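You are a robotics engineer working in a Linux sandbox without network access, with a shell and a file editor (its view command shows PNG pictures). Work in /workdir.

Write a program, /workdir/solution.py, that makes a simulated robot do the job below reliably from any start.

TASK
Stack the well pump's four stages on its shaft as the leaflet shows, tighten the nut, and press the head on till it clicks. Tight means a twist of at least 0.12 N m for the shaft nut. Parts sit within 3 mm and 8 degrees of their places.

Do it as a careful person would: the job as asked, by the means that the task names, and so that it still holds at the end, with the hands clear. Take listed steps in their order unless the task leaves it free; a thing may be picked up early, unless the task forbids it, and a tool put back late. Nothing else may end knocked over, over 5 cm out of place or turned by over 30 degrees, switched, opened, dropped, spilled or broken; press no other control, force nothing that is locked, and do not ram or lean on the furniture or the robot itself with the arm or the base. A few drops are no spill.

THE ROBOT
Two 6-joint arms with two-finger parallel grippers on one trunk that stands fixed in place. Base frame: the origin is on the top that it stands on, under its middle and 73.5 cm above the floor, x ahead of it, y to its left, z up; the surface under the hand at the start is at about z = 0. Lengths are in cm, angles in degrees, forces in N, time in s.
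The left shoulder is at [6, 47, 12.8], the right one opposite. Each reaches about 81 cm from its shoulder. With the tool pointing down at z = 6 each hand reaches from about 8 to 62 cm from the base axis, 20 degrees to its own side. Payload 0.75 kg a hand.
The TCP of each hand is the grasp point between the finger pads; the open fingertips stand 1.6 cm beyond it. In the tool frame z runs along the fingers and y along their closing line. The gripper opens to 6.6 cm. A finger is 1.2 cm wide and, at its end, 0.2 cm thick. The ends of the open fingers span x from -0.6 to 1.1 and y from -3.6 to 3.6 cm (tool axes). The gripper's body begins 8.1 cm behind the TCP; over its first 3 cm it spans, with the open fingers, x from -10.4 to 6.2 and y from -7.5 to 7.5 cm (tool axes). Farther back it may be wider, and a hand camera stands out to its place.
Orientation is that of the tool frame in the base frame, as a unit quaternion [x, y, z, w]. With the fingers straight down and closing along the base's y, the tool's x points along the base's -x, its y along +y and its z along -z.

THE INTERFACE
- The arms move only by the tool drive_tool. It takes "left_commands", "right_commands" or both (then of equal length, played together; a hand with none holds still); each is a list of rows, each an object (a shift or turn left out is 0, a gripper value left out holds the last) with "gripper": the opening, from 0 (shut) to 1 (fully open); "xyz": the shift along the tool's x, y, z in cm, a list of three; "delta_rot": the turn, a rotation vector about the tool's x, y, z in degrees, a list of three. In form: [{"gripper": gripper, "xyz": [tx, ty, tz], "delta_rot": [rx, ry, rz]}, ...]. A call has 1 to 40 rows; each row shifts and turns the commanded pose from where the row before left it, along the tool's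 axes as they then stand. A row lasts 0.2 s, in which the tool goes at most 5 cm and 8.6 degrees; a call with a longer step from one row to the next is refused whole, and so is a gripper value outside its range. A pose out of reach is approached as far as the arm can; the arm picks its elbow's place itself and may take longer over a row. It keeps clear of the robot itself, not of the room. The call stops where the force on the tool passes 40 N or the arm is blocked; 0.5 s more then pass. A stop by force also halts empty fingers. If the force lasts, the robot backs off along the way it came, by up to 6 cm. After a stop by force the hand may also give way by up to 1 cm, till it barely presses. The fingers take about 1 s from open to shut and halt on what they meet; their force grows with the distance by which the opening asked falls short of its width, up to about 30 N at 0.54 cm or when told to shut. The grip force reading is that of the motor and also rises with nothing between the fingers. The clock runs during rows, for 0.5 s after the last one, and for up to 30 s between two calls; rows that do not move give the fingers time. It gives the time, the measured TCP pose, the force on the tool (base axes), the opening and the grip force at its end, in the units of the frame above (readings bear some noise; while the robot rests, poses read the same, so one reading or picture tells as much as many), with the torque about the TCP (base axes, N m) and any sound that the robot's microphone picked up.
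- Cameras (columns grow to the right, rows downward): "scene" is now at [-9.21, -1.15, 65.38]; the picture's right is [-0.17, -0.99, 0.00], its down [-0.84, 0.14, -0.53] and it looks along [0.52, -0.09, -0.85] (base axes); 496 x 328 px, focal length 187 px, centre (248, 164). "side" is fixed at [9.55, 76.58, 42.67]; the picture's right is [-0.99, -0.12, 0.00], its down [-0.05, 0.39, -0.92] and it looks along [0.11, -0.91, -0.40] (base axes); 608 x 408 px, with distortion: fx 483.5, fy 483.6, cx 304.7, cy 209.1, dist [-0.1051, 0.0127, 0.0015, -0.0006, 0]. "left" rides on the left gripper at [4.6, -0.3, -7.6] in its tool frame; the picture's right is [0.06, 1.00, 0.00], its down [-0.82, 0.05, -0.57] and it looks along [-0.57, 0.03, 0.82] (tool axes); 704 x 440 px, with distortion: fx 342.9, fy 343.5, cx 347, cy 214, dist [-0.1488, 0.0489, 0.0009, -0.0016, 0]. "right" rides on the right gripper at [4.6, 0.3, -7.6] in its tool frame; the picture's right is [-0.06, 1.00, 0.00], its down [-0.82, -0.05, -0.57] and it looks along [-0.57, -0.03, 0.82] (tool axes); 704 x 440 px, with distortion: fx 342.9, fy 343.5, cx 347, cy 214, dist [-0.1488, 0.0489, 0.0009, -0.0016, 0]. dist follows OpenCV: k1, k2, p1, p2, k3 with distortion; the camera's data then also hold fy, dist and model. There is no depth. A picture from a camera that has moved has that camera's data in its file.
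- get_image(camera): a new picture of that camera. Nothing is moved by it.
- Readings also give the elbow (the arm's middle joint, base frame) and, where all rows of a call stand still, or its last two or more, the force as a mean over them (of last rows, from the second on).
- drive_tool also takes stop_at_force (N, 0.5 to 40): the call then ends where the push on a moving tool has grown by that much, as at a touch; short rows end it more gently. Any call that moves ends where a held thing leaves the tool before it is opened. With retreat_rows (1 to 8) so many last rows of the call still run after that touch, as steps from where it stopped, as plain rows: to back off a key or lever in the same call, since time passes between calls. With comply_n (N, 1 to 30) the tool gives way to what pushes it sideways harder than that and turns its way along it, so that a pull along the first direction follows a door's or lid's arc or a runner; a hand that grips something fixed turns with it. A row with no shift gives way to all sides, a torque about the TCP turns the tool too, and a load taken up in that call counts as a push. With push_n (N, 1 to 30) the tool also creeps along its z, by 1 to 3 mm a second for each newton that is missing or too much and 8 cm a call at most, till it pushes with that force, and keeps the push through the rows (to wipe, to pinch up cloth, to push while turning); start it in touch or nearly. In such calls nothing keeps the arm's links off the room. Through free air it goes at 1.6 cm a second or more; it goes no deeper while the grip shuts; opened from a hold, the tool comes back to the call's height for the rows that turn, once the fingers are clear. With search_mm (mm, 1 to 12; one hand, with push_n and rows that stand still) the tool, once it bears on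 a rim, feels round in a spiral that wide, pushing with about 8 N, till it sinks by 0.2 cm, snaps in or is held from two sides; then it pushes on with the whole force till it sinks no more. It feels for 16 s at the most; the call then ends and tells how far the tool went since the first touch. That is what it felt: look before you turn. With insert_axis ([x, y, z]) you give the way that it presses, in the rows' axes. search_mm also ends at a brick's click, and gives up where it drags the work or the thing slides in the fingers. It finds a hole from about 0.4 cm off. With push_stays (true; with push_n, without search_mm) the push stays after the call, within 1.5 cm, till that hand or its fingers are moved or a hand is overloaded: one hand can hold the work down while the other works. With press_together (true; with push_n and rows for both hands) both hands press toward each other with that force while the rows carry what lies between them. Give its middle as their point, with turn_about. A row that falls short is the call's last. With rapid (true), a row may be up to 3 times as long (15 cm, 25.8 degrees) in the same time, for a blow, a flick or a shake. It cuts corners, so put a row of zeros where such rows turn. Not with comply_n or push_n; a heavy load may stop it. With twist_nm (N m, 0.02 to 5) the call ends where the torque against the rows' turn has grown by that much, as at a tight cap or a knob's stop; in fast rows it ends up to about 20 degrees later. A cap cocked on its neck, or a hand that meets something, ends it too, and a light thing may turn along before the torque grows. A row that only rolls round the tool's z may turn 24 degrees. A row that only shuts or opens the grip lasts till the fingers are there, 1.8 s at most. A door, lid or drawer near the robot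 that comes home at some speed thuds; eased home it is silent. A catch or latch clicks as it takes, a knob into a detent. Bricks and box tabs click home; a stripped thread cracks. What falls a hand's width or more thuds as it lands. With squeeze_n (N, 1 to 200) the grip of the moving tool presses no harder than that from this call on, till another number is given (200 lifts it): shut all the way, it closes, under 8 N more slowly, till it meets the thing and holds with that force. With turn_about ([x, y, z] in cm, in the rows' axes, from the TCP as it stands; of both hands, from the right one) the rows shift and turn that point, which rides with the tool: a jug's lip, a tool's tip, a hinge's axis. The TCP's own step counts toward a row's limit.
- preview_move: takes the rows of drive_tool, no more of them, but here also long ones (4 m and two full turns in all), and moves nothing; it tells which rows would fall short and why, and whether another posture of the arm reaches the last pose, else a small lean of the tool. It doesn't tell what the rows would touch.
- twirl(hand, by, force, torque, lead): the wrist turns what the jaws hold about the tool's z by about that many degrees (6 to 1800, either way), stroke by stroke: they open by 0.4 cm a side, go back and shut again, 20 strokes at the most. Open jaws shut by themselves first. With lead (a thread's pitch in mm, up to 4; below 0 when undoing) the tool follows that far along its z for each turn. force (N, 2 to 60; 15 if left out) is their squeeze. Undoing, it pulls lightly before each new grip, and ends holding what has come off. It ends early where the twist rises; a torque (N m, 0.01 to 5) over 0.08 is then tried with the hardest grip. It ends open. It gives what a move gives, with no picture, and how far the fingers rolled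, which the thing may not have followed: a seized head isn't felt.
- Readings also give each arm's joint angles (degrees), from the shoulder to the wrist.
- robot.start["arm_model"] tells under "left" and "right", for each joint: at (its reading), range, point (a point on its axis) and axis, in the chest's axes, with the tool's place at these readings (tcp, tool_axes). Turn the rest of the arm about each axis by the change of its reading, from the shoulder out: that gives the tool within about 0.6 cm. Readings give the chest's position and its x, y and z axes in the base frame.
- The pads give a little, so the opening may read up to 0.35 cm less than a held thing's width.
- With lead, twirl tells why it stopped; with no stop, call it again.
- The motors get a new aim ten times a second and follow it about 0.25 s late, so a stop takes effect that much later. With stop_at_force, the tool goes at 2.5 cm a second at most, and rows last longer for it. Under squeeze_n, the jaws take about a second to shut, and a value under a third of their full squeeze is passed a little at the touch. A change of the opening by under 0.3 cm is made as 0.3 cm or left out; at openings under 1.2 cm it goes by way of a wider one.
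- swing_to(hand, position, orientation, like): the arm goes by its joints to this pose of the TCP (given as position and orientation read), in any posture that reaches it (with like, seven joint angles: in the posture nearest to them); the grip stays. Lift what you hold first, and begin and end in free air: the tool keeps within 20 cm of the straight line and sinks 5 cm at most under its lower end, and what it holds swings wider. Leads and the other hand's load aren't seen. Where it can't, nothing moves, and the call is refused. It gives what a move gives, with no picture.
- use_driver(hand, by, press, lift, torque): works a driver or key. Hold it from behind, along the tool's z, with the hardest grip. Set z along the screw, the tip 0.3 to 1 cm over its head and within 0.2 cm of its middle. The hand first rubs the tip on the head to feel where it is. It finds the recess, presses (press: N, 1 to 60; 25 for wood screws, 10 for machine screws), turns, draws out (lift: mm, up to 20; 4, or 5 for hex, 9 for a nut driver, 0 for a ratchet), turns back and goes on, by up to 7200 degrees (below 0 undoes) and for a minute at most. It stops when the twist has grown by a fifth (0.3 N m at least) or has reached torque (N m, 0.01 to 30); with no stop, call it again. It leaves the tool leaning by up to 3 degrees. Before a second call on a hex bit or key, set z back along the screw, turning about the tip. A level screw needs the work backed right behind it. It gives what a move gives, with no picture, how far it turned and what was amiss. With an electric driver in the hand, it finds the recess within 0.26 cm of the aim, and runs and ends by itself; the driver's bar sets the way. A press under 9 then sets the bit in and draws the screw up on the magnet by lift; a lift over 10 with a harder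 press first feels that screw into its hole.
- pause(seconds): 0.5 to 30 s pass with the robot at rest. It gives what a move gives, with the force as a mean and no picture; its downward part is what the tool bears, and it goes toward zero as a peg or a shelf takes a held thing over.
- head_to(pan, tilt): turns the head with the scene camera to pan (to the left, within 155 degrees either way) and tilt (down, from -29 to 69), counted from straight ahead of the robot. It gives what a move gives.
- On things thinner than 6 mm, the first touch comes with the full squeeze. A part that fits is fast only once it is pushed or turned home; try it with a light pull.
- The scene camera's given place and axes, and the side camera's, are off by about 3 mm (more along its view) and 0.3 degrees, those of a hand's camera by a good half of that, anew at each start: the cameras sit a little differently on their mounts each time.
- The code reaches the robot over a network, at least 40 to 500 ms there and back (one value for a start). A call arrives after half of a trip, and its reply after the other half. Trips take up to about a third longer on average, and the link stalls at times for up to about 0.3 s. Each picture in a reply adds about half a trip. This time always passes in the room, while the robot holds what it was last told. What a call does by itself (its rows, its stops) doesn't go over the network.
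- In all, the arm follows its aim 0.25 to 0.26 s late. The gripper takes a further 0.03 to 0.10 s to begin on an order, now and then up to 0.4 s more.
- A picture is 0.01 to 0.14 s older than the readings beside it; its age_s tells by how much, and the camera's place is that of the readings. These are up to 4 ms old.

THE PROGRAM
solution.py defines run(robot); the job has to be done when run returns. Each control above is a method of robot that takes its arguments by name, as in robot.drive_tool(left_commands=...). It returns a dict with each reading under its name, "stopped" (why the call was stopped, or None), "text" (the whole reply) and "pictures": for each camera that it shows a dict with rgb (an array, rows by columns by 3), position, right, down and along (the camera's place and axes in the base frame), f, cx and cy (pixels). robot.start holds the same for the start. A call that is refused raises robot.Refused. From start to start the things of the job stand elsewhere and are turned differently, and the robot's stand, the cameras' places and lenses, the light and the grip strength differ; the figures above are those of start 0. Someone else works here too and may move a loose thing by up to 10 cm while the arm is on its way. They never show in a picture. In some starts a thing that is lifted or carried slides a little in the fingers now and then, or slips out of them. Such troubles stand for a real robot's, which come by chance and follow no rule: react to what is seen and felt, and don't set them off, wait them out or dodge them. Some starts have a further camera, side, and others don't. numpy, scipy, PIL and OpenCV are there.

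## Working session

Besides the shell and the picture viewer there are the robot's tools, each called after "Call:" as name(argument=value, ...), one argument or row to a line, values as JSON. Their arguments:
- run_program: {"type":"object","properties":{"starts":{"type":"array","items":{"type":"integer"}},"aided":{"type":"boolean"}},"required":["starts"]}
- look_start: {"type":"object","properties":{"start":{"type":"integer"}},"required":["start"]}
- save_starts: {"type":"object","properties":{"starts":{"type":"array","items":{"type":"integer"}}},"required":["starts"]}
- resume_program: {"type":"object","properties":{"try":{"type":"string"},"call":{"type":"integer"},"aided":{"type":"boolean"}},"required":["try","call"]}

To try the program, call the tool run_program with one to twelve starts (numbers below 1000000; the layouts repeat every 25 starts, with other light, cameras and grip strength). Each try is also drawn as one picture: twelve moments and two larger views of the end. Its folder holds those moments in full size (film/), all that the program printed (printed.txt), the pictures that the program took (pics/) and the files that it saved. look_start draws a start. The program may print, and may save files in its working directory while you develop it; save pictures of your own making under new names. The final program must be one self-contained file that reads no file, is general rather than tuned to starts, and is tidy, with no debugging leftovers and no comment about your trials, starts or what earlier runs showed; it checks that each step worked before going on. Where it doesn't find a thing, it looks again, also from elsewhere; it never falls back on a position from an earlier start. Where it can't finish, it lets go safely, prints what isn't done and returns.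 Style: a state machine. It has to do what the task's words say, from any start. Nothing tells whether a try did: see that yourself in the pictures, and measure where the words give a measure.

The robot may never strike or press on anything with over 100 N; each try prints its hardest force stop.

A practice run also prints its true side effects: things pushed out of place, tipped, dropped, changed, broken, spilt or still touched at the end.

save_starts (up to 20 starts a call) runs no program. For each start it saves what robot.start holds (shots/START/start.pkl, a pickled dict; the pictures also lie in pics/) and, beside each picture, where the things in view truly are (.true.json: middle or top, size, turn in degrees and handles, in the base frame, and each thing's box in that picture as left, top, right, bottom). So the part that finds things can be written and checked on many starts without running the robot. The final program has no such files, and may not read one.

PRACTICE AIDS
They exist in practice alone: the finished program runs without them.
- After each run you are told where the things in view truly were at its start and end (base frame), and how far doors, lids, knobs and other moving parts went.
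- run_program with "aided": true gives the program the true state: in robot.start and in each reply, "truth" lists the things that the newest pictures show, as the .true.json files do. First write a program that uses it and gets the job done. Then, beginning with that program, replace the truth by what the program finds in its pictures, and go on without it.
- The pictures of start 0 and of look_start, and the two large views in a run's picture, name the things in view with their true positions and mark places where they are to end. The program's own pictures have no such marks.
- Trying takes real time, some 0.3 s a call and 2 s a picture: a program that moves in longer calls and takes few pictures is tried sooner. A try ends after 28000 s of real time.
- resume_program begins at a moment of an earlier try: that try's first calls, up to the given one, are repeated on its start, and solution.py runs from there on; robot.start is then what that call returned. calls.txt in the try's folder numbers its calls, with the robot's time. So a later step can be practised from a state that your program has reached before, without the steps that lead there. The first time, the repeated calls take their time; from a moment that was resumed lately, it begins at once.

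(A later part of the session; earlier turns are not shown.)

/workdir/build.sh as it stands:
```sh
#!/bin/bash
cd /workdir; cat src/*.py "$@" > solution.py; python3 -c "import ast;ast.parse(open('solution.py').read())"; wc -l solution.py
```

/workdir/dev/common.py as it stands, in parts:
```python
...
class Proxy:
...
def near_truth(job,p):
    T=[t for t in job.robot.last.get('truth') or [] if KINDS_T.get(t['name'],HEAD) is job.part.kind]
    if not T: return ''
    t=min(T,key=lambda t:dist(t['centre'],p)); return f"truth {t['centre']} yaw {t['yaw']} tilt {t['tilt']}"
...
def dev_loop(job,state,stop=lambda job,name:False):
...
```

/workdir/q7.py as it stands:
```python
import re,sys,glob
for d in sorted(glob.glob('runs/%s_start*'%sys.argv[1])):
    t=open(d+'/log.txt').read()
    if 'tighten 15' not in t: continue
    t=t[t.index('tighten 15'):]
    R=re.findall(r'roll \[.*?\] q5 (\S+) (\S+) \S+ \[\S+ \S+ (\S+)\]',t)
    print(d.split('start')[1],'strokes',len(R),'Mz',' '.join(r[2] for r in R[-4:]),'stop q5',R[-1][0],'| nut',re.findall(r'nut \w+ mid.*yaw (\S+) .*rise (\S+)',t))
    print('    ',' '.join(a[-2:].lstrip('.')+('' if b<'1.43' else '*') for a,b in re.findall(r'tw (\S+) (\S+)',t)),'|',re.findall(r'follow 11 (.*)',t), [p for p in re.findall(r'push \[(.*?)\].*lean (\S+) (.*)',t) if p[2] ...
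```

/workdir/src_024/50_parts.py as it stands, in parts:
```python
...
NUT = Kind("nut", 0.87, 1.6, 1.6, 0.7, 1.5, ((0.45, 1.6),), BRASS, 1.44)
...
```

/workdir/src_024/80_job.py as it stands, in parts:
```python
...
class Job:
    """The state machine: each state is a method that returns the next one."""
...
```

```bash
cd /workdir && cat src/40_pump.py; cat src/70_search.py
```

```text
# ---------------------------------------------------------------- the pump

TRAY, TRAY_TOP = vec(16.35, 43.85), 1.2         # half sizes
PLATE, PLATE_FOOT, PLATE_TOP = vec(5.5, 7.0), 1.37, 2.3
BOLT, BOLT_TOP = vec(4.3, 5.8), 2.74
BARREL, BASE_SHOULDER = 3.0, 5.2                # radius of the stack and where it begins
HEX_TOP, SHAFT_TOP = 16.4, 18.2
CORNERS = np.array([[1, 1], [-1, 1], [-1, -1], [1, -1]])
LEAFLET_HALF_WIDTH, LEAFLET_LENGTH, LEAFLET_LEAN = 21.3, 30.2, 30 * DEG
# Blocks in the tray's frame: x, y, half length, half width, rounding, height.
TRAY_FLOORS = ([(0, 0, *TRAY, 0, TRAY_TOP), (-3, 31.5, 1.3, 0.4, 0, 2.0)]
               + [(x, y, 0, 0, 1.2, 1.8) for x in (-10, -0.8) for y in (14, 23.2)])
TRAY_UPRIGHTS = [(0, y, 4.5, 0, 0.5, 4.8) for y in (-43.1, 43.1)] + [(8.8, y, 0, 0, 0.5, 1.9) for y in (12, 17, 22, 27)]


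def beside(points, blocks):
    """Level distance of each point from each block; negative within it."""
    beyond = np.abs(points[:, None, :2] - blocks[:, :2]) - blocks[:, 2:4]
    return np.hypot(*np.maximum(beyond, 0).T).T + np.minimum(beyond.max(2), 0) - blocks[:, 4]


def plate_outline(eye, count):
    """Contour of the pump's plate: of each side the lower edge if the eye faces it, else the upper."""
    sides = []
    for a, b in zip(CORNERS, np.roll(CORNERS, -1, 0)):
        out = (a + b) / 2
        z = PLATE_FOOT if out @ eye[:2] > np.abs(out) @ PLATE else PLATE_TOP
        a, b = np.r_[a * PLATE, z], np.r_[b * PLATE, z]
        sides.append(line(0.96 * a + 0.04 * b, 0.04 * a + 0.96 * b, count))
    return np.concatenate(sides)


class Pump:
    """The pump as far as it is built: the landmark that ties both arms to one frame.

    It is light and stands loose, at first in the middle of its tray, with the leaflet behind.
    """

    def __init__(self, pose, leaflet):
        self.pose = self.tray = pose
        self.leaflet = leaflet              # the middle of the leaflet's foot
        self.built = 0                      # number of parts that are in place

    def at(self, z):
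        return self.pose.p + z * UP

    @property
    def shoulder(self):
        """Height of the barrel's rim."""
        return max([BASE_SHOULDER] + [seat + kind.wall for kind, seat in STACK[:self.built] if kind.radius == BARREL])

    def on_tray(self, point):
        """How far a point lies within the edges of the tray; negative if off it."""
        return np.min(TRAY - np.abs(self.tray.inverse(point)[..., :2]), -1)

    def before_leaflet(self, points):
        """How far points lie in front of the leaflet or beside it."""
        x, y, z = self.leaflet.inverse(points).T
        return np.maximum(z * np.sin(LEAFLET_LEAN) - x * np.cos(LEAFLET_LEAN), np.abs(y) - LEAFLET_HALF_WIDTH) - 0.3

    @property
    def floors(self):
        """The blocks that parts may rest on."""
        return np.array(TRAY_FLOORS + [(*self.tray.inverse(self.pose.p)[:2], *PLATE, 0, PLATE_TOP)])

    @property
    def uprights(self):
        """The other blocks: pegs, handles, bolts, barrel and shaft."""
        own = [(np.r_[BOLT * corner, 0], 0.5, BOLT_TOP) for corner in CORNERS]
        own += [(np.zeros(3), BARREL, self.shoulder + 0.4), (np.zeros(3), 0.58, SHAFT_TOP)]
        return np.array(TRAY_UPRIGHTS + [self.post(self.pose(p), radius, height) for p, radius, height in own])

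    def post(self, point, radius, height):
        return *self.tray.inverse(point)[:2], 0, 0, radius, height

    def floor_at(self, point, reach):
        """Height of the highest floor within reach of a point."""
        floors = self.floors
        return floors[beside(self.tray.inverse([point]), floors)[0] < reach, 5].max(initial=0.0)

    def plate_edges(self, eye):
        edges = np.concatenate([plate_outline(eye, 20)]
                               + [arc(0.36, BOLT_TOP, 8, heading_of(-eye), 4.4, BOLT * c) for c in CORNERS])
        return unhidden(edges, eye, [(BARREL + 0.3, 0, self.shoulder + 1.8), (0.9, 0, SHAFT_TOP + 0.3)])

    def rim_edges(self, eye):
        return unhidden(arc(BARREL, self.shoulder, 32, heading_of(-eye), 3.8), eye, [(0.9, 0, SHAFT_TOP + 0.3)])

    @staticmethod
    def tip_edges(eye):
        return np.r_[arc(0.32, SHAFT_TOP, 14, heading_of(-eye), 2.4),
                     flanks(0.385, SHAFT_TOP - 1.2, SHAFT_TOP - 0.15, eye, 12)]

    def round_edges(self, eye):
        """The edges that stay as they are when the pump turns: barrel, uppermost parts and shaft."""
        parts = STACK[:self.built][-3:]
        top = max([self.shoulder + 0.5] + [seat + kind.height for kind, seat in parts])
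        solids = [(kind.radius - 0.05, seat, seat + kind.wall - 0.1) for kind, seat in parts]
        rings = [arc(radius, seat + z, int(10 + 8 * radius))
                 for kind, seat in parts for radius, z in kind.rings if 0.6 < radius < BARREL - 0.1]
        edges = np.concatenate([self.rim_edges(eye), flanks(BARREL, PLATE_TOP + 1, self.shoulder, eye, 16)] + rings)
        edges = unhidden(edges, eye, solids + [(0.6, 0, HEX_TOP), (0.45, 0, SHAFT_TOP)])
        if top < HEX_TOP - 1:
            across = 0.577 * np.cos(wrap(heading_of(eye) + np.pi / 2, 60 * DEG))
            edges = np.r_[edges, flanks(across, top + 0.3, HEX_TOP - 0.3, eye, 16)]
        return np.r_[edges, self.tip_edges(eye)] if top < SHAFT_TOP else edges

    def find_tip(self, view, held):
        """Where the shaft's axis meets the table, by what a held part leaves in sight of the tip."""
        edges = self.pose(self.tip_edges(self.pose.inverse(view.pose.p)))
        edges = edges[~held.hides(edges[:, 0], view)]
        if len(edges) < 12:
            return self.pose.p
        fit = view.fit(lambda x: view.pose.inverse(edges + x), np.zeros(3), (0.08, 0.08, 0.04), (4, 3, 2, 2))
        return self.pose.p + fit.x * vec(1, 1, 0) if fit.support > 0.6 else self.pose.p

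    def follow(self, view, reach, cover=None):
        """Finds the pump again within `reach` of where it stood; `cover` is a cylinder that may hide some of it."""
        def outline(pose, *sets):
            eye = pose.inverse(view.pose.p)
            edges = unhidden(np.concatenate([edges(eye) for edges in sets]), eye, [cover] if cover else [])
            return edges[view.shows(view.project(pose(edges[:, 0])))] if len(edges) else edges

        def best(poses, edges, blur, bias):
            scores = view.match(np.array([(view.pose.inverse * pose)(edges) for pose in poses]), blur, 0.04)
            return poses[np.argmax(scores - bias)]
        pose = self.pose
        for radius, step, blur in ([(reach, 0.3, 3)] if reach > 2 else []) + [(min(reach, 1.5), 0.1, 2)]:
            shifts, edges = level_shifts(radius, step), outline(pose, self.round_edges, self.plate_edges)
            if len(edges) < 20:
                return False
            bias = 0.05 * np.sqrt(np.linalg.norm(shifts, axis=1))
            pose = best([pose.shifted(shift) for shift in shifts], edges, blur, bias)
        edges, turns = outline(pose, self.plate_edges), DEG * np.arange(-24, 25)
        if len(edges) > 15 and reach > 1:
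            pose = best([pose * Pose(np.zeros(3), rot_z(a)) for a in turns], edges, 2, 0.1 * np.sqrt(np.abs(turns)))
        edges = outline(pose, self.round_edges, self.plate_edges)
        if len(edges) < 20:
            return False

        def placed(x):
            return pose.nudged(vec(*x[:3], 0, 0, x[3]))
        fit = view.fit(lambda x: (view.pose.inverse * placed(x))(edges), np.zeros(4), (0.06, 0.06, 0.03, 0.5 * DEG))
        if fit.support < 0.35 + 10 / max(fit.seen, 1):
            return False
        self.pose = placed(fit.x * vec(1, 1, 0, 1))
        return True

    def sight(self, arm, view, doubt):
        """Measures the camera's pose against the pump, looking `doubt` radians round the expected one."""
        camera, x = view.pose, np.zeros(6)
        eye = self.pose.inverse(camera.p)
        edges = self.pose(np.r_[self.plate_edges(eye), self.rim_edges(eye)])
        if view.shows(view.project(edges[:, 0])).sum() < 50:
            return False
        if doubt > 0.5 * DEG:
            steps, rolls = np.arange(-doubt, doubt, 0.5 * DEG), np.linspace(-doubt, doubt, 5) * 0.7
            turns = np.stack(np.meshgrid(steps, steps, rolls), -1).reshape(-1, 3)
            local = camera.inverse(edges[::2])
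            scores = view.match(np.einsum("pkj,nji->npki", local, Rotation.from_rotvec(turns).as_matrix()), 2.5, 0.04)
            x[3:] = camera.R @ turns[np.argmax(scores)]
        spread = np.r_[[doubt * 12] * 3, [doubt] * 3]
        fit = view.fit(lambda z: camera.nudged(z).inverse(edges), x, spread,
                       (7, 5, 4, 3, 2, 2, 1.5) if doubt > 0.5 * DEG else (3, 2, 2, 1.5))
        if fit.support < 0.6 or fit.seen < 50:
            return False
        view.pose = camera.nudged(fit.x)
        anchored = np.linalg.solve(fit.information + 1e-4 * np.eye(6), fit.x / spread ** 2)
        arm.learn(view, camera.nudged(fit.x + anchored), fit.information)
        return True


def find_on_table(view, outline, guess, reach):
    """The pose of an outline that stands within `reach` of a guess, or None."""
    shifts = level_shifts(reach, 0.25)
    guess = guess.shifted(shifts[np.argmax(view.match(view.pose.inverse(guess(outline) + shifts[:, None, None]), 1, 0.1))])

    def placed(x):
        return guess.nudged(vec(x[0], x[1], 0, 0, 0, x[2]))
    fit = view.fit(lambda x: view.pose.inverse(placed(x)(outline)), np.zeros(3), (1, 1, 0.1), (2, 1.5, 1.5))
    return placed(fit.x) if fit.support > 0.6 else None


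def find_pump(view):
    """The pump's dark plate on the wooden tray and the leaflet behind it in a scene picture, or None."""
    cell = 0.25
    xs, ys = np.arange(8, 64, cell), np.arange(-75, 75, cell)
    grid = np.stack([*np.meshgrid(xs, ys), np.full((len(ys), len(xs)), TRAY_TOP)], -1)
    top = view.sample(view.rgb, view.project(grid)).astype(np.float32)
    red, blue = top[..., 0], top[..., 2]
    wood = cv2.morphologyEx(((red > 1.35 * blue) & (red > 60)).astype(np.uint8), cv2.MORPH_OPEN, np.ones((13, 13)))
    count, labels, stats, _ = cv2.connectedComponentsWithStats(wood)
    if count < 2:
        return None
    wood = labels == 1 + np.argmax(stats[1:, cv2.CC_STAT_AREA])
    box = cv2.boxPoints(cv2.minAreaRect(grid[wood][:, :2].astype(np.float32))).astype(float)
    tray = Pose(np.r_[box.mean(0), 0], rot_z(wrap(heading_of(box[1] - box[0]), np.pi / 2)))
    half = np.abs(tray.inverse(np.c_[box, np.zeros(4)])[0, :2])
    on_tray = np.all(np.abs(tray.inverse(grid)[..., :2]) < half - 1, -1)
    dark = (on_tray & (red < 1.15 * blue) & (red < 0.5 * np.median(red[wood]))).astype(np.float32)
    share = cv2.blur(dark, tuple((2 * PLATE / cell).astype(int)))
    if share.max() < 0.4 or half.prod() < 0.4 * TRAY.prod():
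        return None
    guess = Pose(grid.reshape(-1, 3)[np.argmax(share)] * vec(1, 1, 0), tray.R)
    pump = find_on_table(view, plate_outline(guess.inverse(view.pose.p), 16), guess, 3.5)
    if pump is None:
        return None
    side, top = vec(0, LEAFLET_HALF_WIDTH, 0), rot_y(LEAFLET_LEAN) @ (LEAFLET_LENGTH * UP)
    sheet = np.r_[line(-side, side, 40), line(side, side + top, 24), line(-side, top - side, 24)]
    leaflet = find_on_table(view, sheet, pump * Pose(vec(TRAY[0] + 4, 0, 0)), 10)
    return leaflet and Pump(pump, leaflet)


# ---------------------------------------------------------------- finding parts

CELL, SEARCH_LEVEL = 0.1, 3.0   # grid and height of the top view in which parts are sought
WORTH_A_LOOK = 0.33             # least score of something that may be a part
CONVINCING = 0.36               # least score of a part that is seen from close by


def ring_kernel(inner, outer):
    """Weights that sum up, round a ring, how well the edges run along it."""
    x, y = np.meshgrid(*2 * [CELL * np.arange(-int(outer / CELL), int(outer / CELL) + 1)], indexing="ij")
    ring = (inner <= np.hypot(x, y)) & (np.hypot(x, y) <= outer)
    return ring * np.exp(2j * np.arctan2(y, x)) / ring.sum()


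def round_things(view, middle, reach, large):
    """Pixels at which something round of the given size lies within `reach` of a point."""
    x, y = np.meshgrid(*2 * [np.arange(-reach - 3, reach + 3, CELL)], indexing="ij")
    local = view.pose.inverse(np.stack([x + middle[0], y + middle[1], np.full_like(x, SEARCH_LEVEL)], -1))
    pixels = view.pixels(local.astype(np.float32))
    shown = view.shows(pixels) & (np.linalg.norm(local, axis=-1) < np.minimum(2 * local[..., 2], 45))
    top = cv2.GaussianBlur(np.log(view.sample(view.light, pixels) + 0.04), (0, 0), 1.0)
    slope = cv2.Scharr(top, -1, 0, 1) + 1j * cv2.Scharr(top, -1, 1, 0)
    grain, contrast = shown * (slope ** 2).sum(2), shown * (np.abs(slope) ** 2).sum(2)
    edges, *one_way = [cv2.GaussianBlur(np.float32(share / (contrast + 4)), (0, 0), 0.6 / CELL)
                       for share in (contrast, grain.real, grain.imag)]
    crossing = edges - np.hypot(*one_way)       # nil along a straight edge
    rim, apart, least = ((2.35, 3.05), 41, 0.08) if large else ((0.5, 1.0), 17, 0.26)
    roundness = sum(cv2.filter2D(np.float32(half(grain / (contrast + 1))), -1, half(ring_kernel(*rim)))
                    for half in (np.real, np.imag))
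    peaks = (roundness > 0.24) & (roundness == cv2.dilate(roundness, np.ones((apart, apart))))
    return pixels[peaks & shown & (crossing > least) & (np.hypot(x, y) < reach)]


def spots_above_floor(view, pump, pixel, height):
    """The points that a pixel may show, given their height above the table or whatever else is under them."""
    spots = {floor: view.ground(pixel, floor + height)[0] for floor in {0.0, *pump.floors[:, 5]}}
    return [spot for floor, spot in spots.items()
            if floor in {pump.floor_at(spot + shift, 0.1) for shift in level_shifts(1.0, 0.5)}]


def may_rest(pump, part):
    """Whether a part stands clear of the leaflet, and leans or else rests on what is under it."""
    kind, middle = part.kind, part.middle
    bottom = middle[2] - (kind.width if part.lying else kind.height) / 2
    level = pump.floor_at(middle, 0.4) - 0.35 < bottom < pump.floor_at(middle, 0.6) + 0.35
    return pump.before_leaflet(middle) > 0.4 and (level or (kind.large and part.lean > 5 * DEG))


def resting_poses(kind, view, pump, pixel):
    """The ways in which a part that shows at a pixel may rest there."""
    poses = [Pose(spot - kind.wall * UP) for spot in spots_above_floor(view, pump, pixel, kind.wall)]
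    spot = view.ground(pixel, TRAY_TOP / 2 + kind.wall)[0]
    inside = pump.on_tray(spot)
    if kind.large and -4.2 < inside < 0.8:
        inward = unit(vec(*[pump.on_tray(spot + 0.1 * e) - inside for e in np.eye(3)]))
        lean = np.arctan2(TRAY_TOP, kind.radius + np.clip(-inside - 0.6, 0, kind.radius))
        R = rot(lean * np.cross(inward, UP))
        top = view.ground(pixel, kind.radius * np.sin(lean) + kind.wall * np.cos(lean))[0]
        poses.append(Pose(top - kind.wall * R[:, 2], R))
    for middle in spots_above_floor(view, pump, pixel, kind.width / 2) if kind.rolls else []:
        for R in (rot_z(a * DEG) @ rot_y(np.pi / 2) @ rot_z(np.pi / 2) for a in range(0, 180, 15)):
            poses.append(Pose(middle - kind.height / 2 * R[:, 2], R))
    return poses


def plausibility(part):
    """Its score, less an allowance for the washer, whose plain outline fits the top of any small part."""
    return part.score - 0.17 * (part.kind is WASHER)


def doubtful(pump, part):
    """Whether a part needs a closer look.  By the tray's edge a small one may stand on either level."""
    by_edge = not part.kind.large and abs(pump.on_tray(part.middle)) < 2.5
    return not part.examined and (part.lying or by_edge or plausibility(part) < 0.52)


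def identify(view, pump, pixel, kinds):
    """The part that best explains what a picture shows at a pixel, or None."""
    guesses = []
    for kind in kinds:
        options = [Part(kind, pose) for pose in resting_poses(kind, view, pump, pixel)]
        for part in options:
            part.slide(view, 1.0 if kind.large else 1.3)
        options = sorted((part for part in options if may_rest(pump, part)), key=lambda part: -part.score)
        for lying in (False, True):
            guesses += [part for part in options if part.lying == lying][:2]
    for part in guesses:
        part.score -= part.off_colour(view)
    guesses = sorted(guesses, key=plausibility)[-6:]
    for part in guesses:
        part.locate(view)
    return max((part for part in guesses if may_rest(pump, part)), key=plausibility, default=None)


def distinct(parts):
    """Of parts that overlap, keeps the examined before the rest, the large before the small, then the most plausible."""
    kept = []
    for part in sorted(parts, key=lambda part: (part.examined, part.kind.large, plausibility(part)), reverse=True):
        if not any(part.overlaps(other) for other in kept):
            kept.append(part)
    return kept


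def mask_fixtures(view, pump):
    """Leaves out the fixed things that could pass for parts."""
    for x, y, length, _, rounding, height in pump.uprights:
        view.mask(pump.tray(np.concatenate([cylinder(rounding + 0.25, TRAY_TOP, height + 0.1, (x + end, y))
                                            for end in (-length, length)])))
    for frame, size, z in ((pump.tray, TRAY, TRAY_TOP), (pump.pose, PLATE, PLATE_TOP)):
        for corner in CORNERS:
            view.mask(frame(cylinder(0.8, z - 1, z, corner * size)))
    for side in (-1, 1):
        view.mask(pump.leaflet(cylinder(0.9, 0, 1, (0.6, side * (LEAFLET_HALF_WIDTH - 0.5)))))


def find_parts(view, pump, room, middle, reach, suspect=None):
    """What may be loose parts within `reach` of a point; `room` holds only what is fixed."""
    mask_fixtures(view, pump)
    parts = []
    for large in (True, False):
        for part in parts:
            view.mask(part.pose(part.kind.cloud(0.3)))
        pixels = list(round_things(view, middle, reach, large))
        if suspect and suspect.kind.large == large:
            suspect.slide(view, 1.0)
            suspect.locate(view)
            parts.append(suspect)
            pixels.append(view.project(suspect.middle + 0.3 * suspect.kind.height * UP))
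        for pixel in pixels:
            spot = view.ground(pixel, SEARCH_LEVEL)[0]
            if pump.on_tray(spot) > -12 and room.gaps(np.linspace(spot, view.pose.p, 40)).min() > -0.3:
                parts.append(identify(view, pump, pixel, [kind for kind in KINDS if kind.large == large]))
        parts = [part for part in parts if part and part.score > WORTH_A_LOOK and may_rest(pump, part)
                 and room.gaps(part.middle[None])[0] > -0.1]
    return distinct(parts)


def find_on_shaft(view, pump, kind, seat):
    """A part that sits on the shaft at its seat or has stuck above it, or None."""
    if seat + kind.height < HEX_TOP:
        view.mask(pump.pose(cylinder(0.62, seat + kind.height + 0.3, HEX_TOP)))
    for low, high, least in ((seat - 0.3, seat + 1.0, 0.35), (seat + 1.0, SHAFT_TOP + 0.3, 0.5)):
        part = Part(kind, Pose(pump.at(low), pump.pose.R))
        part.best_of(view, [Pose(pump.at(z), pump.pose.R @ rot_z(spin * DEG)) for z in np.arange(low, high, 0.1)
                            for spin in range(0, 60 if kind.hexagon else 1, 6)], 1.5)
        part.refine(view, part.pose, Pose(part.pose.p), (0.08, 0.08, 0.2, 2 * DEG, 2 * DEG, 5 * DEG))
        part.score -= part.off_colour(view) * (3 if kind is WASHER else 1)    # the bush has the washer's outline
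        if part.score > least:
            return part
    return None
```

```bash
cd /workdir && cat > dev/n5.py <<'E'
def run(robot):
    global print
    import builtins
    f=open('log.txt','w')
    def print(*a,**k):
        builtins.print(*a,file=f,flush=True)
        if a and a[0]=='END done': builtins.print(*[str(x)[:300] for x in a])
    job=Job(Proxy(robot)); job.done=15; job.sought=[NUT]
    def stop(j,n):
        if n in('torque_up','next_part','tighten'): print('   TRUTH',near_truth(j,j.part.middle))
        return n=='next_part'
    dev_loop(job,job.clear_view,stop)
E
./build.sh dev/common.py dev/n5.py
```

```text
1977 solution.py
```

Call:
run_program(
  starts=[101,103,109,111,116,120],
  aided=true,
)

```text
start 101: the program ran to its end; ended at 214 s after 102 calls; force stops 0; side effects: none; picture: runs/025_start101/film.png
truly, at the start (base frame, cm): stage impeller middle [25.2, 4.0, 2.4], turned -90.0 degrees; steel spacer middle [47.9, 8.3, 1.8], turned 35.0 degrees; stage diffuser middle [19.8, -6.2, 2.6], turned -144.0 degrees; stage impeller middle [25.2, 13.2, 2.4], turned -78.0 degrees; steel spacer middle [47.0, -4.8, 1.8], turned -32.0 degrees; stage diffuser middle [21.2, -18.0, 2.6], turned -123.0 degrees; stage impeller middle [34.4, 4.0, 2.4], turned -66.0 degrees; steel spacer middle [52.6, -1.3, 0.6], turned 108.0 degrees; stage diffuser middle [40.9, -43.2, 2.6], turned -86.0 degrees; stage impeller middle [34.4, 13.2, 2.4], turned -54.0 degrees; steel spacer middle [52.8, 17.1, 0.6], turned 108.0 degrees; stage diffuser middle [31.2, -48.1, 2.6], turned -94.0 degrees; bronze bush middle [15.0, 25.1, 0.8], turned 120.0 degrees; bearing spider middle [46.1, -11.8, 2.5], turned -120.0 degrees; shaft washer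 middle [32.2, 21.5, 2.1], turned -90.0 degrees; shaft nut middle [29.0, -20.9, 2.0], turned -43.0 degrees
truly, at the end (base frame, cm): stage impeller middle [25.2, 4.0, 2.4], turned -90.0 degrees; steel spacer middle [47.9, 8.3, 1.8], turned 35.0 degrees; stage diffuser middle [19.8, -6.2, 2.6], turned -144.0 degrees; stage impeller middle [25.2, 13.2, 2.4], turned -78.0 degrees; steel spacer middle [47.0, -4.8, 1.8], turned -32.0 degrees; stage diffuser middle [21.2, -18.0, 2.6], turned -123.0 degrees; stage impeller middle [34.4, 4.0, 2.4], turned -66.0 degrees; stage diffuser middle [40.9, -43.2, 2.6], turned -86.0 degrees; stage impeller middle [34.4, 13.2, 2.4], turned -54.0 degrees; steel spacer middle [52.8, 17.1, 0.6], turned 108.0 degrees; stage diffuser middle [31.2, -48.1, 2.6], turned -94.0 degrees; bronze bush middle [15.0, 25.1, 0.8], turned 120.0 degrees; bearing spider middle [46.1, -11.8, 2.5], turned -120.0 degrees; shaft washer middle [32.2, 21.5, 2.1], turned -90.0 degrees; shaft nut middle [35.2, -10.0, 17.7], turned -63.0 degrees; discharge head middle [42.8, -32.4, 3.3], turned 89.0 degrees
END done 15 real 307 []

start 103: the program ran to its end; ended at 266 s after 132 calls; force stops 0; side effects: none; picture: runs/025_start103/film.png
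truly, at the start (base frame, cm): stage impeller middle [25.2, 4.0, 2.4], turned -90.0 degrees; steel spacer middle [47.1, -12.5, 1.8], turned -122.0 degrees; stage diffuser middle [22.8, -7.5, 2.6], turned -177.0 degrees; stage impeller middle [25.2, 13.2, 2.4], turned -78.0 degrees; steel spacer middle [49.2, -17.1, 1.8], turned -107.0 degrees; stage diffuser middle [23.4, -24.1, 2.6], turned 41.0 degrees; stage impeller middle [34.4, 4.0, 2.4], turned -66.0 degrees; steel spacer middle [48.4, 7.6, 1.8], turned 148.0 degrees; stage diffuser middle [45.4, -39.5, 2.6], turned -42.0 degrees; stage impeller middle [34.4, 13.2, 2.4], turned -54.0 degrees; steel spacer middle [53.7, 13.5, 0.8], turned -93.0 degrees; stage diffuser middle [35.3, -49.4, 2.6], turned -66.0 degrees; bronze bush middle [24.2, 24.4, 2.0], turned -25.0 degrees; bearing spider middle [48.4, -24.7, 2.5], turned -53.0 degrees; shaft washer middle [32.2, 21.5, 2.1], turned -90.0 degrees; shaft nut middle [24.0, -33.9, 2.0], turned -48.0 degrees
truly, at the end (base frame, cm): stage impeller middle [25.2, 4.0, 2.4], turned -90.0 degrees; steel spacer middle [47.1, -12.5, 1.8], turned -122.0 degrees; stage diffuser middle [22.8, -7.5, 2.6], turned -177.0 degrees; stage impeller middle [25.2, 13.2, 2.4], turned -78.0 degrees; steel spacer middle [49.2, -17.1, 1.8], turned -107.0 degrees; stage diffuser middle [23.4, -24.1, 2.6], turned 41.0 degrees; stage impeller middle [34.4, 4.0, 2.4], turned -66.0 degrees; steel spacer middle [48.4, 7.6, 1.8], turned 148.0 degrees; stage diffuser middle [45.4, -39.5, 2.6], turned -42.0 degrees; stage impeller middle [34.4, 13.2, 2.4], turned -54.0 degrees; steel spacer middle [53.7, 13.5, 0.8], turned -93.0 degrees; stage diffuser middle [35.3, -49.4, 2.6], turned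 -66.0 degrees; bronze bush middle [24.2, 24.4, 2.0], turned -25.0 degrees; bearing spider middle [48.4, -24.7, 2.5], turned -53.0 degrees; shaft washer middle [32.2, 21.5, 2.1], turned -90.0 degrees; shaft nut middle [35.2, -10.0, 17.7], turned -104.0 degrees
END done 15 real 364 []

start 109: the program ran to its end; ended at 313 s after 135 calls; force stops 0; side effects: none; picture: runs/025_start109/film.png
truly, at the start (base frame, cm): stage impeller middle [25.2, 4.0, 2.4], turned -90.0 degrees; steel spacer middle [46.9, 3.5, 1.8], turned -63.0 degrees; stage diffuser middle [24.7, -6.3, 2.6], turned -19.0 degrees; stage impeller middle [25.2, 13.2, 2.4], turned -78.0 degrees; steel spacer middle [53.6, -5.6, 0.8], turned -93.0 degrees; stage diffuser middle [19.9, -18.6, 2.6], turned 44.0 degrees; stage impeller middle [34.4, 4.0, 2.4], turned -66.0 degrees; steel spacer middle [48.8, -0.6, 1.8], turned 151.0 degrees; stage diffuser middle [35.1, -26.7, 2.6], turned 138.0 degrees; stage impeller middle [34.4, 13.2, 2.4], turned -54.0 degrees; steel spacer middle [50.2, 22.7, 1.8], turned 171.0 degrees; stage diffuser middle [34.4, -50.0, 2.6], turned 131.0 degrees; bronze bush middle [27.1, 29.4, 2.0], turned -6.0 degrees; bearing spider middle [47.0, -17.4, 2.5], turned -28.0 degrees; shaft washer middle [32.2, 21.5, 2.1], turned -90.0 degrees; discharge head middle [32.1, -35.7, 3.3], turned -4.0 degrees
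truly, at the end (base frame, cm): stage impeller middle [25.2, 4.0, 2.4], turned -90.0 degrees; steel spacer middle [46.9, 3.5, 1.8], turned -63.0 degrees; stage diffuser middle [24.7, -6.3, 2.6], turned -19.0 degrees; stage impeller middle [25.2, 13.2, 2.4], turned -78.0 degrees; steel spacer middle [53.6, -5.6, 0.8], turned -93.0 degrees; stage diffuser middle [19.9, -18.6, 2.6], turned 44.0 degrees; stage impeller middle [34.4, 4.0, 2.4], turned -66.0 degrees; steel spacer middle [48.8, -0.6, 1.8], turned 151.0 degrees; stage diffuser middle [35.1, -26.7, 2.6], turned 138.0 degrees; stage impeller middle [34.4, 13.2, 2.4], turned -54.0 degrees; steel spacer middle [50.2, 22.7, 1.8], turned 171.0 degrees; stage diffuser middle [34.4, -50.0, 2.6], turned 131.0 degrees; bronze bush middle [27.1, 29.4, 2.0], turned -6.0 degrees; bearing spider middle [47.0, -17.4, 2.5], turned -28.0 degrees; shaft washer middle [32.2, 21.5, 2.1], turned -90.0 degrees; shaft nut middle [35.2, -10.0, 17.7], turned 75.0 degrees
END done 15 real 413 []

start 111: the program ran to its end; ended at 362 s after 153 calls; force stops 0; side effects: none; picture: runs/025_start111/film.png
truly, at the start (base frame, cm): stage impeller middle [25.2, 14.0, 2.4], turned -90.0 degrees; steel spacer middle [48.4, 13.4, 1.8], turned 29.0 degrees; stage diffuser middle [16.8, -21.3, 2.1], turned 27.0 degrees; stage impeller middle [25.2, 23.2, 2.4], turned -78.0 degrees; steel spacer middle [46.7, 9.3, 1.8], turned -171.0 degrees; stage diffuser middle [15.8, -0.9, 2.0], turned -78.0 degrees; stage impeller middle [34.4, 14.0, 2.4], turned -66.0 degrees; steel spacer middle [48.8, 5.4, 1.8], turned -179.0 degrees; stage diffuser middle [37.5, -14.4, 2.6], turned 44.0 degrees; stage impeller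 middle [34.4, 23.2, 2.4], turned -54.0 degrees; steel spacer middle [50.3, 25.5, 1.8], turned -152.0 degrees; stage diffuser middle [34.4, -23.2, 2.6], turned -90.0 degrees; bronze bush middle [20.0, 31.9, 2.0], turned -55.0 degrees; bearing spider middle [46.9, -5.4, 2.5], turned 165.0 degrees; shaft washer middle [32.2, 31.5, 2.1], turned -90.0 degrees; shaft nut middle [26.2, -38.1, 2.0], turned -63.0 degrees
truly, at the end (base frame, cm): stage impeller middle [25.2, 14.0, 2.4], turned -90.0 degrees; steel spacer middle [48.4, 13.4, 1.8], turned 29.0 degrees; stage diffuser middle [16.8, -21.3, 2.1], turned 27.0 degrees; stage impeller middle [25.2, 23.2, 2.4], turned -78.0 degrees; steel spacer middle [46.7, 9.3, 1.8], turned -171.0 degrees; stage diffuser middle [15.8, -0.9, 2.0], turned -78.0 degrees; stage impeller middle [34.4, 14.0, 2.4], turned -66.0 degrees; steel spacer middle [48.8, 5.4, 1.8], turned -179.0 degrees; stage diffuser middle [37.5, -14.4, 2.6], turned 44.0 degrees; stage impeller middle [34.4, 23.2, 2.4], turned -54.0 degrees; steel spacer middle [50.3, 25.5, 1.8], turned -152.0 degrees; stage diffuser middle [34.4, -23.2, 2.6], turned -90.0 degrees; bronze bush middle [20.0, 31.9, 2.0], turned -55.0 degrees; bearing spider middle [46.9, -5.4, 2.5], turned 165.0 degrees; shaft washer middle [32.2, 31.5, 2.1], turned -90.0 degrees; shaft nut middle [35.2, 0.0, 17.7], turned -30.0 degrees
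END done 15 real 467 []

start 116: the program ran to its end; ended at 285 s after 140 calls; force stops 0; side effects: none; picture: runs/025_start116/film.png
truly, at the start (base frame, cm): stage impeller middle [25.2, 9.0, 2.4], turned -90.0 degrees; steel spacer middle [46.9, -1.0, 1.8], turned 179.0 degrees; stage diffuser middle [15.3, -21.3, 1.4], turned 129.0 degrees; stage impeller middle [25.2, 18.2, 2.4], turned -78.0 degrees; steel spacer middle [45.7, -4.5, 1.8], turned -157.0 degrees; stage diffuser middle [21.0, -9.5, 2.6], turned 10.0 degrees; stage impeller middle [34.4, 9.0, 2.4], turned -66.0 degrees; steel spacer middle [46.0, 5.2, 1.8], turned 66.0 degrees; stage diffuser middle [34.4, -19.0, 2.6], turned -90.0 degrees; stage impeller middle [34.4, 18.2, 2.4], turned -54.0 degrees; steel spacer middle [55.9, 18.9, 0.6], turned -58.0 degrees; stage diffuser middle [36.1, -34.7, 2.6], turned 57.0 degrees; bronze bush middle [27.1, 35.4, 2.0], turned -17.0 degrees; bearing spider middle [44.2, -21.3, 2.5], turned 96.0 degrees; shaft washer middle [32.2, 26.5, 2.1], turned -90.0 degrees; shaft nut middle [24.6, -18.3, 2.0], turned -62.0 degrees
truly, at the end (base frame, cm): stage impeller middle [25.2, 9.0, 2.4], turned -90.0 degrees; steel spacer middle [46.9, -1.0, 1.8], turned 179.0 degrees; stage diffuser middle [15.3, -21.3, 1.4], turned 129.0 degrees; stage impeller middle [25.2, 18.2, 2.4], turned -78.0 degrees; steel spacer middle [45.7, -4.5, 1.8], turned -157.0 degrees; stage diffuser middle [21.0, -9.5, 2.6], turned 10.0 degrees; stage impeller middle [34.4, 9.0, 2.4], turned -66.0 degrees; steel spacer middle [46.0, 5.2, 1.8], turned 66.0 degrees; stage diffuser middle [34.4, -19.0, 2.6], turned -90.0 degrees; stage impeller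 middle [34.4, 18.2, 2.4], turned -54.0 degrees; steel spacer middle [55.9, 18.9, 0.6], turned -58.0 degrees; stage diffuser middle [36.1, -34.7, 2.6], turned 57.0 degrees; bronze bush middle [27.1, 35.4, 2.0], turned -17.0 degrees; bearing spider middle [44.2, -21.3, 2.5], turned 96.0 degrees; shaft washer middle [32.2, 26.5, 2.1], turned -90.0 degrees; shaft nut middle [35.2, -5.0, 17.7], turned -46.0 degrees
END done 15 real 395 ['15nut/inspect: it is not where it was']

start 120: the program ran to its end; ended at 289 s after 147 calls; force stops 0; side effects: none; picture: runs/025_start120/film.png
truly, at the start (base frame, cm): stage impeller middle [25.2, 4.0, 2.4], turned -90.0 degrees; steel spacer middle [51.1, -14.7, 1.8], turned -179.0 degrees; stage diffuser middle [22.1, -28.9, 2.6], turned -90.0 degrees; stage impeller middle [25.2, 13.2, 2.4], turned -78.0 degrees; steel spacer middle [43.0, 11.2, 1.8], turned -113.0 degrees; stage diffuser middle [20.7, -15.4, 2.6], turned -135.0 degrees; stage impeller middle [34.4, 4.0, 2.4], turned -66.0 degrees; steel spacer middle [50.0, 1.9, 1.8], turned -92.0 degrees; stage diffuser middle [49.0, -40.9, 2.6], turned 178.0 degrees; stage impeller middle [34.4, 13.2, 2.4], turned -54.0 degrees; steel spacer middle [34.4, 28.5, 1.8], turned 11.0 degrees; stage diffuser middle [42.8, -32.3, 2.6], turned -169.0 degrees; bronze bush middle [27.7, 27.3, 2.0], turned -97.0 degrees; bearing spider middle [49.2, -23.1, 2.5], turned -173.0 degrees; shaft washer middle [32.2, 21.5, 2.1], turned -90.0 degrees; shaft nut middle [28.7, -33.9, 2.0], turned -167.0 degrees
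truly, at the end (base frame, cm): stage impeller middle [25.2, 4.0, 2.4], turned -90.0 degrees; steel spacer middle [51.1, -14.7, 1.8], turned -179.0 degrees; stage diffuser middle [22.1, -28.9, 2.6], turned -90.0 degrees; stage impeller middle [25.2, 13.2, 2.4], turned -78.0 degrees; steel spacer middle [43.0, 11.2, 1.8], turned -113.0 degrees; stage diffuser middle [20.7, -15.4, 2.6], turned -135.0 degrees; stage impeller middle [34.4, 4.0, 2.4], turned -66.0 degrees; steel spacer middle [50.0, 1.9, 1.8], turned -92.0 degrees; stage diffuser middle [49.0, -40.9, 2.6], turned 178.0 degrees; stage impeller middle [34.4, 13.2, 2.4], turned -54.0 degrees; steel spacer middle [34.4, 28.5, 1.8], turned 11.0 degrees; stage diffuser middle [42.8, -32.3, 2.6], turned -169.0 degrees; bronze bush middle [27.7, 27.3, 2.0], turned -97.0 degrees; bearing spider middle [49.2, -23.1, 2.5], turned -173.0 degrees; shaft washer middle [32.2, 21.5, 2.1], turned -90.0 degrees; shaft nut middle [35.2, -9.9, 17.7], turned 178.0 degrees
END done 15 real 409 []
```

```bash
cd /workdir && python3 q7.py 025; for s in 101 103 111; do sed -n '/tighten 15/,$p' runs/025_start$s/log.txt | grep -v '!call' | cut -c1-120 | head -40; done; grep -h examine runs/025_start116/log.txt
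```

```text
101 strokes 10 Mz 0.03 -0.02 0.09 -0.01 stop q5 -101 | nut [('36', '-0.29'), ('27', '-0.29')]
     18 16 25 43* | [] []
103 strokes 10 Mz 0.03 0.01 -0.01 0.02 stop q5 -56 | nut [('53', '-0.15'), ('45', '-0.22')]
     21 18 30 38* | [] []
109 strokes 9 Mz 0.03 0.0 0.01 0.02 stop q5 120 | nut [('51', '-0.09'), ('45', '-0.22')]
     18 20 42* | [] []
111 strokes 9 Mz 0.04 0.06 0.01 0.1 stop q5 120 | nut [('8', '0.03'), ('1', '0.02')]
     23* 16* 30* 41* | [] []
116 strokes 10 Mz -0.02 0.03 0.1 -0.02 stop q5 -115 | nut [('53', '-0.12'), ('44', '-0.08')]
     19* 19* 30* 34* | [] []
120 strokes 10 Mz 0.02 0.01 0.09 0.08 stop q5 -101 | nut [('37', '-0.23'), ('29', '-0.19')]
     15 18 34 37* | [] []
[62] t=0 real=170 tighten 15
    roll [-0.09  0.07 18.21] q5 129 1.48 9.6 [-0.09, 0.03, -0.03]
    roll [-0.08  0.07 18.2 ] q5 130 1.44 11.5 [-0.07, 0.11, 0.05]
    roll [-0.1   0.07 18.05] q5 129 1.48 9.4 [-0.01, 0.11, 0.0]
    roll [-0.09  0.05 17.95] q5 129 1.44 12.2 [0.08, 0.05, 0.02]
    roll [-0.08  0.09 17.85] q5 129 1.48 9.7 [0.1, -0.01, 0.04]
    roll [-0.11  0.13 17.75] q5 129 1.44 12.3 [0.07, 0.03, 0.03]
    roll [-0.07  0.04 17.72] q5 129 1.48 9.7 [-0.02, 0.1, 0.03]
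    roll [-0.09  0.07 17.68] q5 129 1.44 11.7 [0.18, -0.12, -0.02]
    roll [-0.11  0.07 17.67] q5 129 1.48 9.9 [0.04, -0.01, 0.09]
    before rest: M [0.02, -0.05, -0.05] F [2.3, 1.5, 0.7] q5 -101.4 1.48
    roll [ 0.38 -0.23 17.68] q5 -101 1.44 12.3 [-0.04, 0.07, -0.01]
[86] t=192 real=274 release 15
[89] t=196 real=280 check 15
    follow 1.5 True [0.06 0.11] yaw 0.1
   nut right mid [35.38 -9.7  17.51] yaw 36 lean 1.7 sc 0.84 tooltilt 16 rise -0.29
   TRUTH truth [35.2, -10.0, 17.7] yaw -54.0 tilt 0
[90] t=0 real=281 torque_up 15
    push [  0.9   1.2 -10. ] [ 0.4  -0.37 16.69] lean 15.7 
    tw 0.18 1.40 q5 -101 [-0.04 -0.15 17.33]
    tw 0.16 1.40 q5 -97 [-0.04 -0.17 17.33]
    tw 0.25 1.40 q5 -94 [-0.03 -0.16 17.33]
    tw 0.43 1.44 q5 -91 [-0.04 -0.16 17.31]
[101] t=213 real=305 check 15
    follow 1.5 True [0.03 0.08] yaw 0.0
   nut right mid [35.37 -9.71 17.51] yaw 27 lean 1.3 sc 0.85 tooltilt 16 rise -0.29
   TRUTH truth [35.2, -10.0, 17.7] yaw -63.0 tilt 0
END done 15 real 307 []
[88] t=0 real=238 tighten 15
    roll [-0.1   0.02 18.26] q5 124 1.44 9.7 [0.05, -0.05, -0.01]
    roll [-0.1   0.01 18.28] q5 124 1.44 11.8 [0.0, 0.06, 0.01]
    roll [-0.08  0.02 18.13] q5 124 1.44 9.7 [-0.04, 0.13, -0.02]
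    roll [-0.12  0.15 17.88] q5 124 1.44 9.5 [0.08, 0.06, 0.03]
    roll [-0.07  0.01 17.83] q5 124 1.44 11.9 [-0.05, 0.13, -0.04]
    roll [-0.07  0.06 17.73] q5 124 1.44 9.4 [-0.03, 0.14, 0.0]
    roll [-0.09  0.04 17.63] q5 124 1.44 12.1 [-0.03, 0.06, 0.03]
    roll [-0.09  0.06 17.6 ] q5 124 1.44 9.2 [0.0, 0.06, 0.01]
    roll [-0.07  0.06 17.62] q5 124 1.44 11.9 [0.0, 0.05, -0.01]
    before rest: M [-0.11, 0.0, 0.02] F [-1.0, -1.1, 3.6] q5 -55.7 1.48
    roll [ 0.01 -0.25 17.64] q5 -56 1.48 13.5 [0.01, -0.09, 0.02]
[116] t=242 real=332 release 15
[119] t=246 real=337 check 15
    follow 1.5 True [-0.04  0.06] yaw -0.4
   nut right mid [35.37 -9.95 17.65] yaw 53 lean 0.4 sc 0.88 tooltilt 16 rise -0.15
   TRUTH truth [35.2, -10.0, 17.7] yaw -95.0 tilt 0
[120] t=0 real=338 torque_up 15
    push [  0.9   1.2 -10. ] [ 0.37 -0.08 16.62] lean 15.4 
    tw 0.21 1.41 q5 -120 [ 0.01 -0.05 17.29]
    tw 0.18 1.41 q5 -116 [ 0.01 -0.06 17.28]
    tw 0.30 1.41 q5 -113 [ 0.   -0.06 17.28]
    tw 0.38 1.44 q5 -110 [-0.   -0.06 17.25]
[131] t=266 real=362 check 15
    follow 1.5 True [-0.09  0.1 ] yaw -0.3
   nut right mid [35.34 -9.92 17.58] yaw 45 lean 1.3 sc 0.77 tooltilt 16 rise -0.22
   TRUTH truth [35.2, -10.0, 17.7] yaw -104.0 tilt 0
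END done 15 real 364 []
[103] t=0 real=326 tighten 15
    roll [-0.05  0.08 18.08] q5 123 1.51 12.4 [-0.05, 0.06, -0.04]
    roll [-0.09  0.1  18.34] q5 123 1.48 12.5 [0.01, -0.05, -0.01]
    roll [-0.05  0.05 17.61] q5 123 1.48 12.3 [-0.21, 0.18, 0.01]
    roll [-0.03 -0.   17.28] q5 124 1.48 12.1 [0.03, -0.09, 0.0]
    roll [-0.14  0.14 18.07] q5 123 1.48 12.8 [0.04, 0.0, 0.0]
    roll [-0.1   0.07 18.36] q5 123 1.48 12.2 [-0.05, 0.06, 0.04]
    roll [-0.01  0.03 17.67] q5 123 1.48 14.8 [-0.17, 0.21, 0.06]
    roll [-0.1   0.02 18.07] q5 123 1.46 12.2 [0.02, -0.03, 0.01]
    before rest: M [-0.03, 0.19, 0.05] F [-0.3, 1.2, -1.7] q5 120.8 1.51
    roll [-0.06  0.04 17.41] q5 120 1.51 15.5 [-0.03, -0.01, 0.1]
[136] t=328 real=426 release 15
[139] t=333 real=431 check 15
    follow 1.5 True [-0.08 -0.  ] yaw -0.1
   nut right mid [34.8   0.42 17.83] yaw 8 lean 2.3 sc 0.63 tooltilt 20 rise 0.03
   TRUTH truth [35.2, 0.0, 17.7] yaw -23.0 tilt 0
[140] t=0 real=433 torque_up 15
    push [  0.8  -1.3 -10. ] [-0.01 -0.32 16.85] lean 22.9 
    tw 0.23 1.45 q5 -123 [ 0.1   0.02 17.41]
    tw 0.16 1.46 q5 -119 [ 0.1   0.02 17.4 ]
    tw 0.30 1.46 q5 -115 [ 0.12  0.03 17.39]
    tw 0.41 1.51 q5 -112 [ 0.13  0.03 17.34]
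[152] t=362 real=464 check 15
    follow 1.5 True [-0.05 -0.01] yaw 0.0
   nut left mid [34.87  0.37 17.82] yaw 1 lean 1.7 sc 0.75 tooltilt 20 rise 0.02
   TRUTH truth [35.2, 0.0, 17.7] yaw -30.0 tilt 0
END done 15 real 467 []
    examine nut(24.9,-18.4,2.0)0.86 -> 
    examine nut(26.7,-26.6,2.0)0.65 -> nut(26.8,-26.7,2.1)0.71 
```

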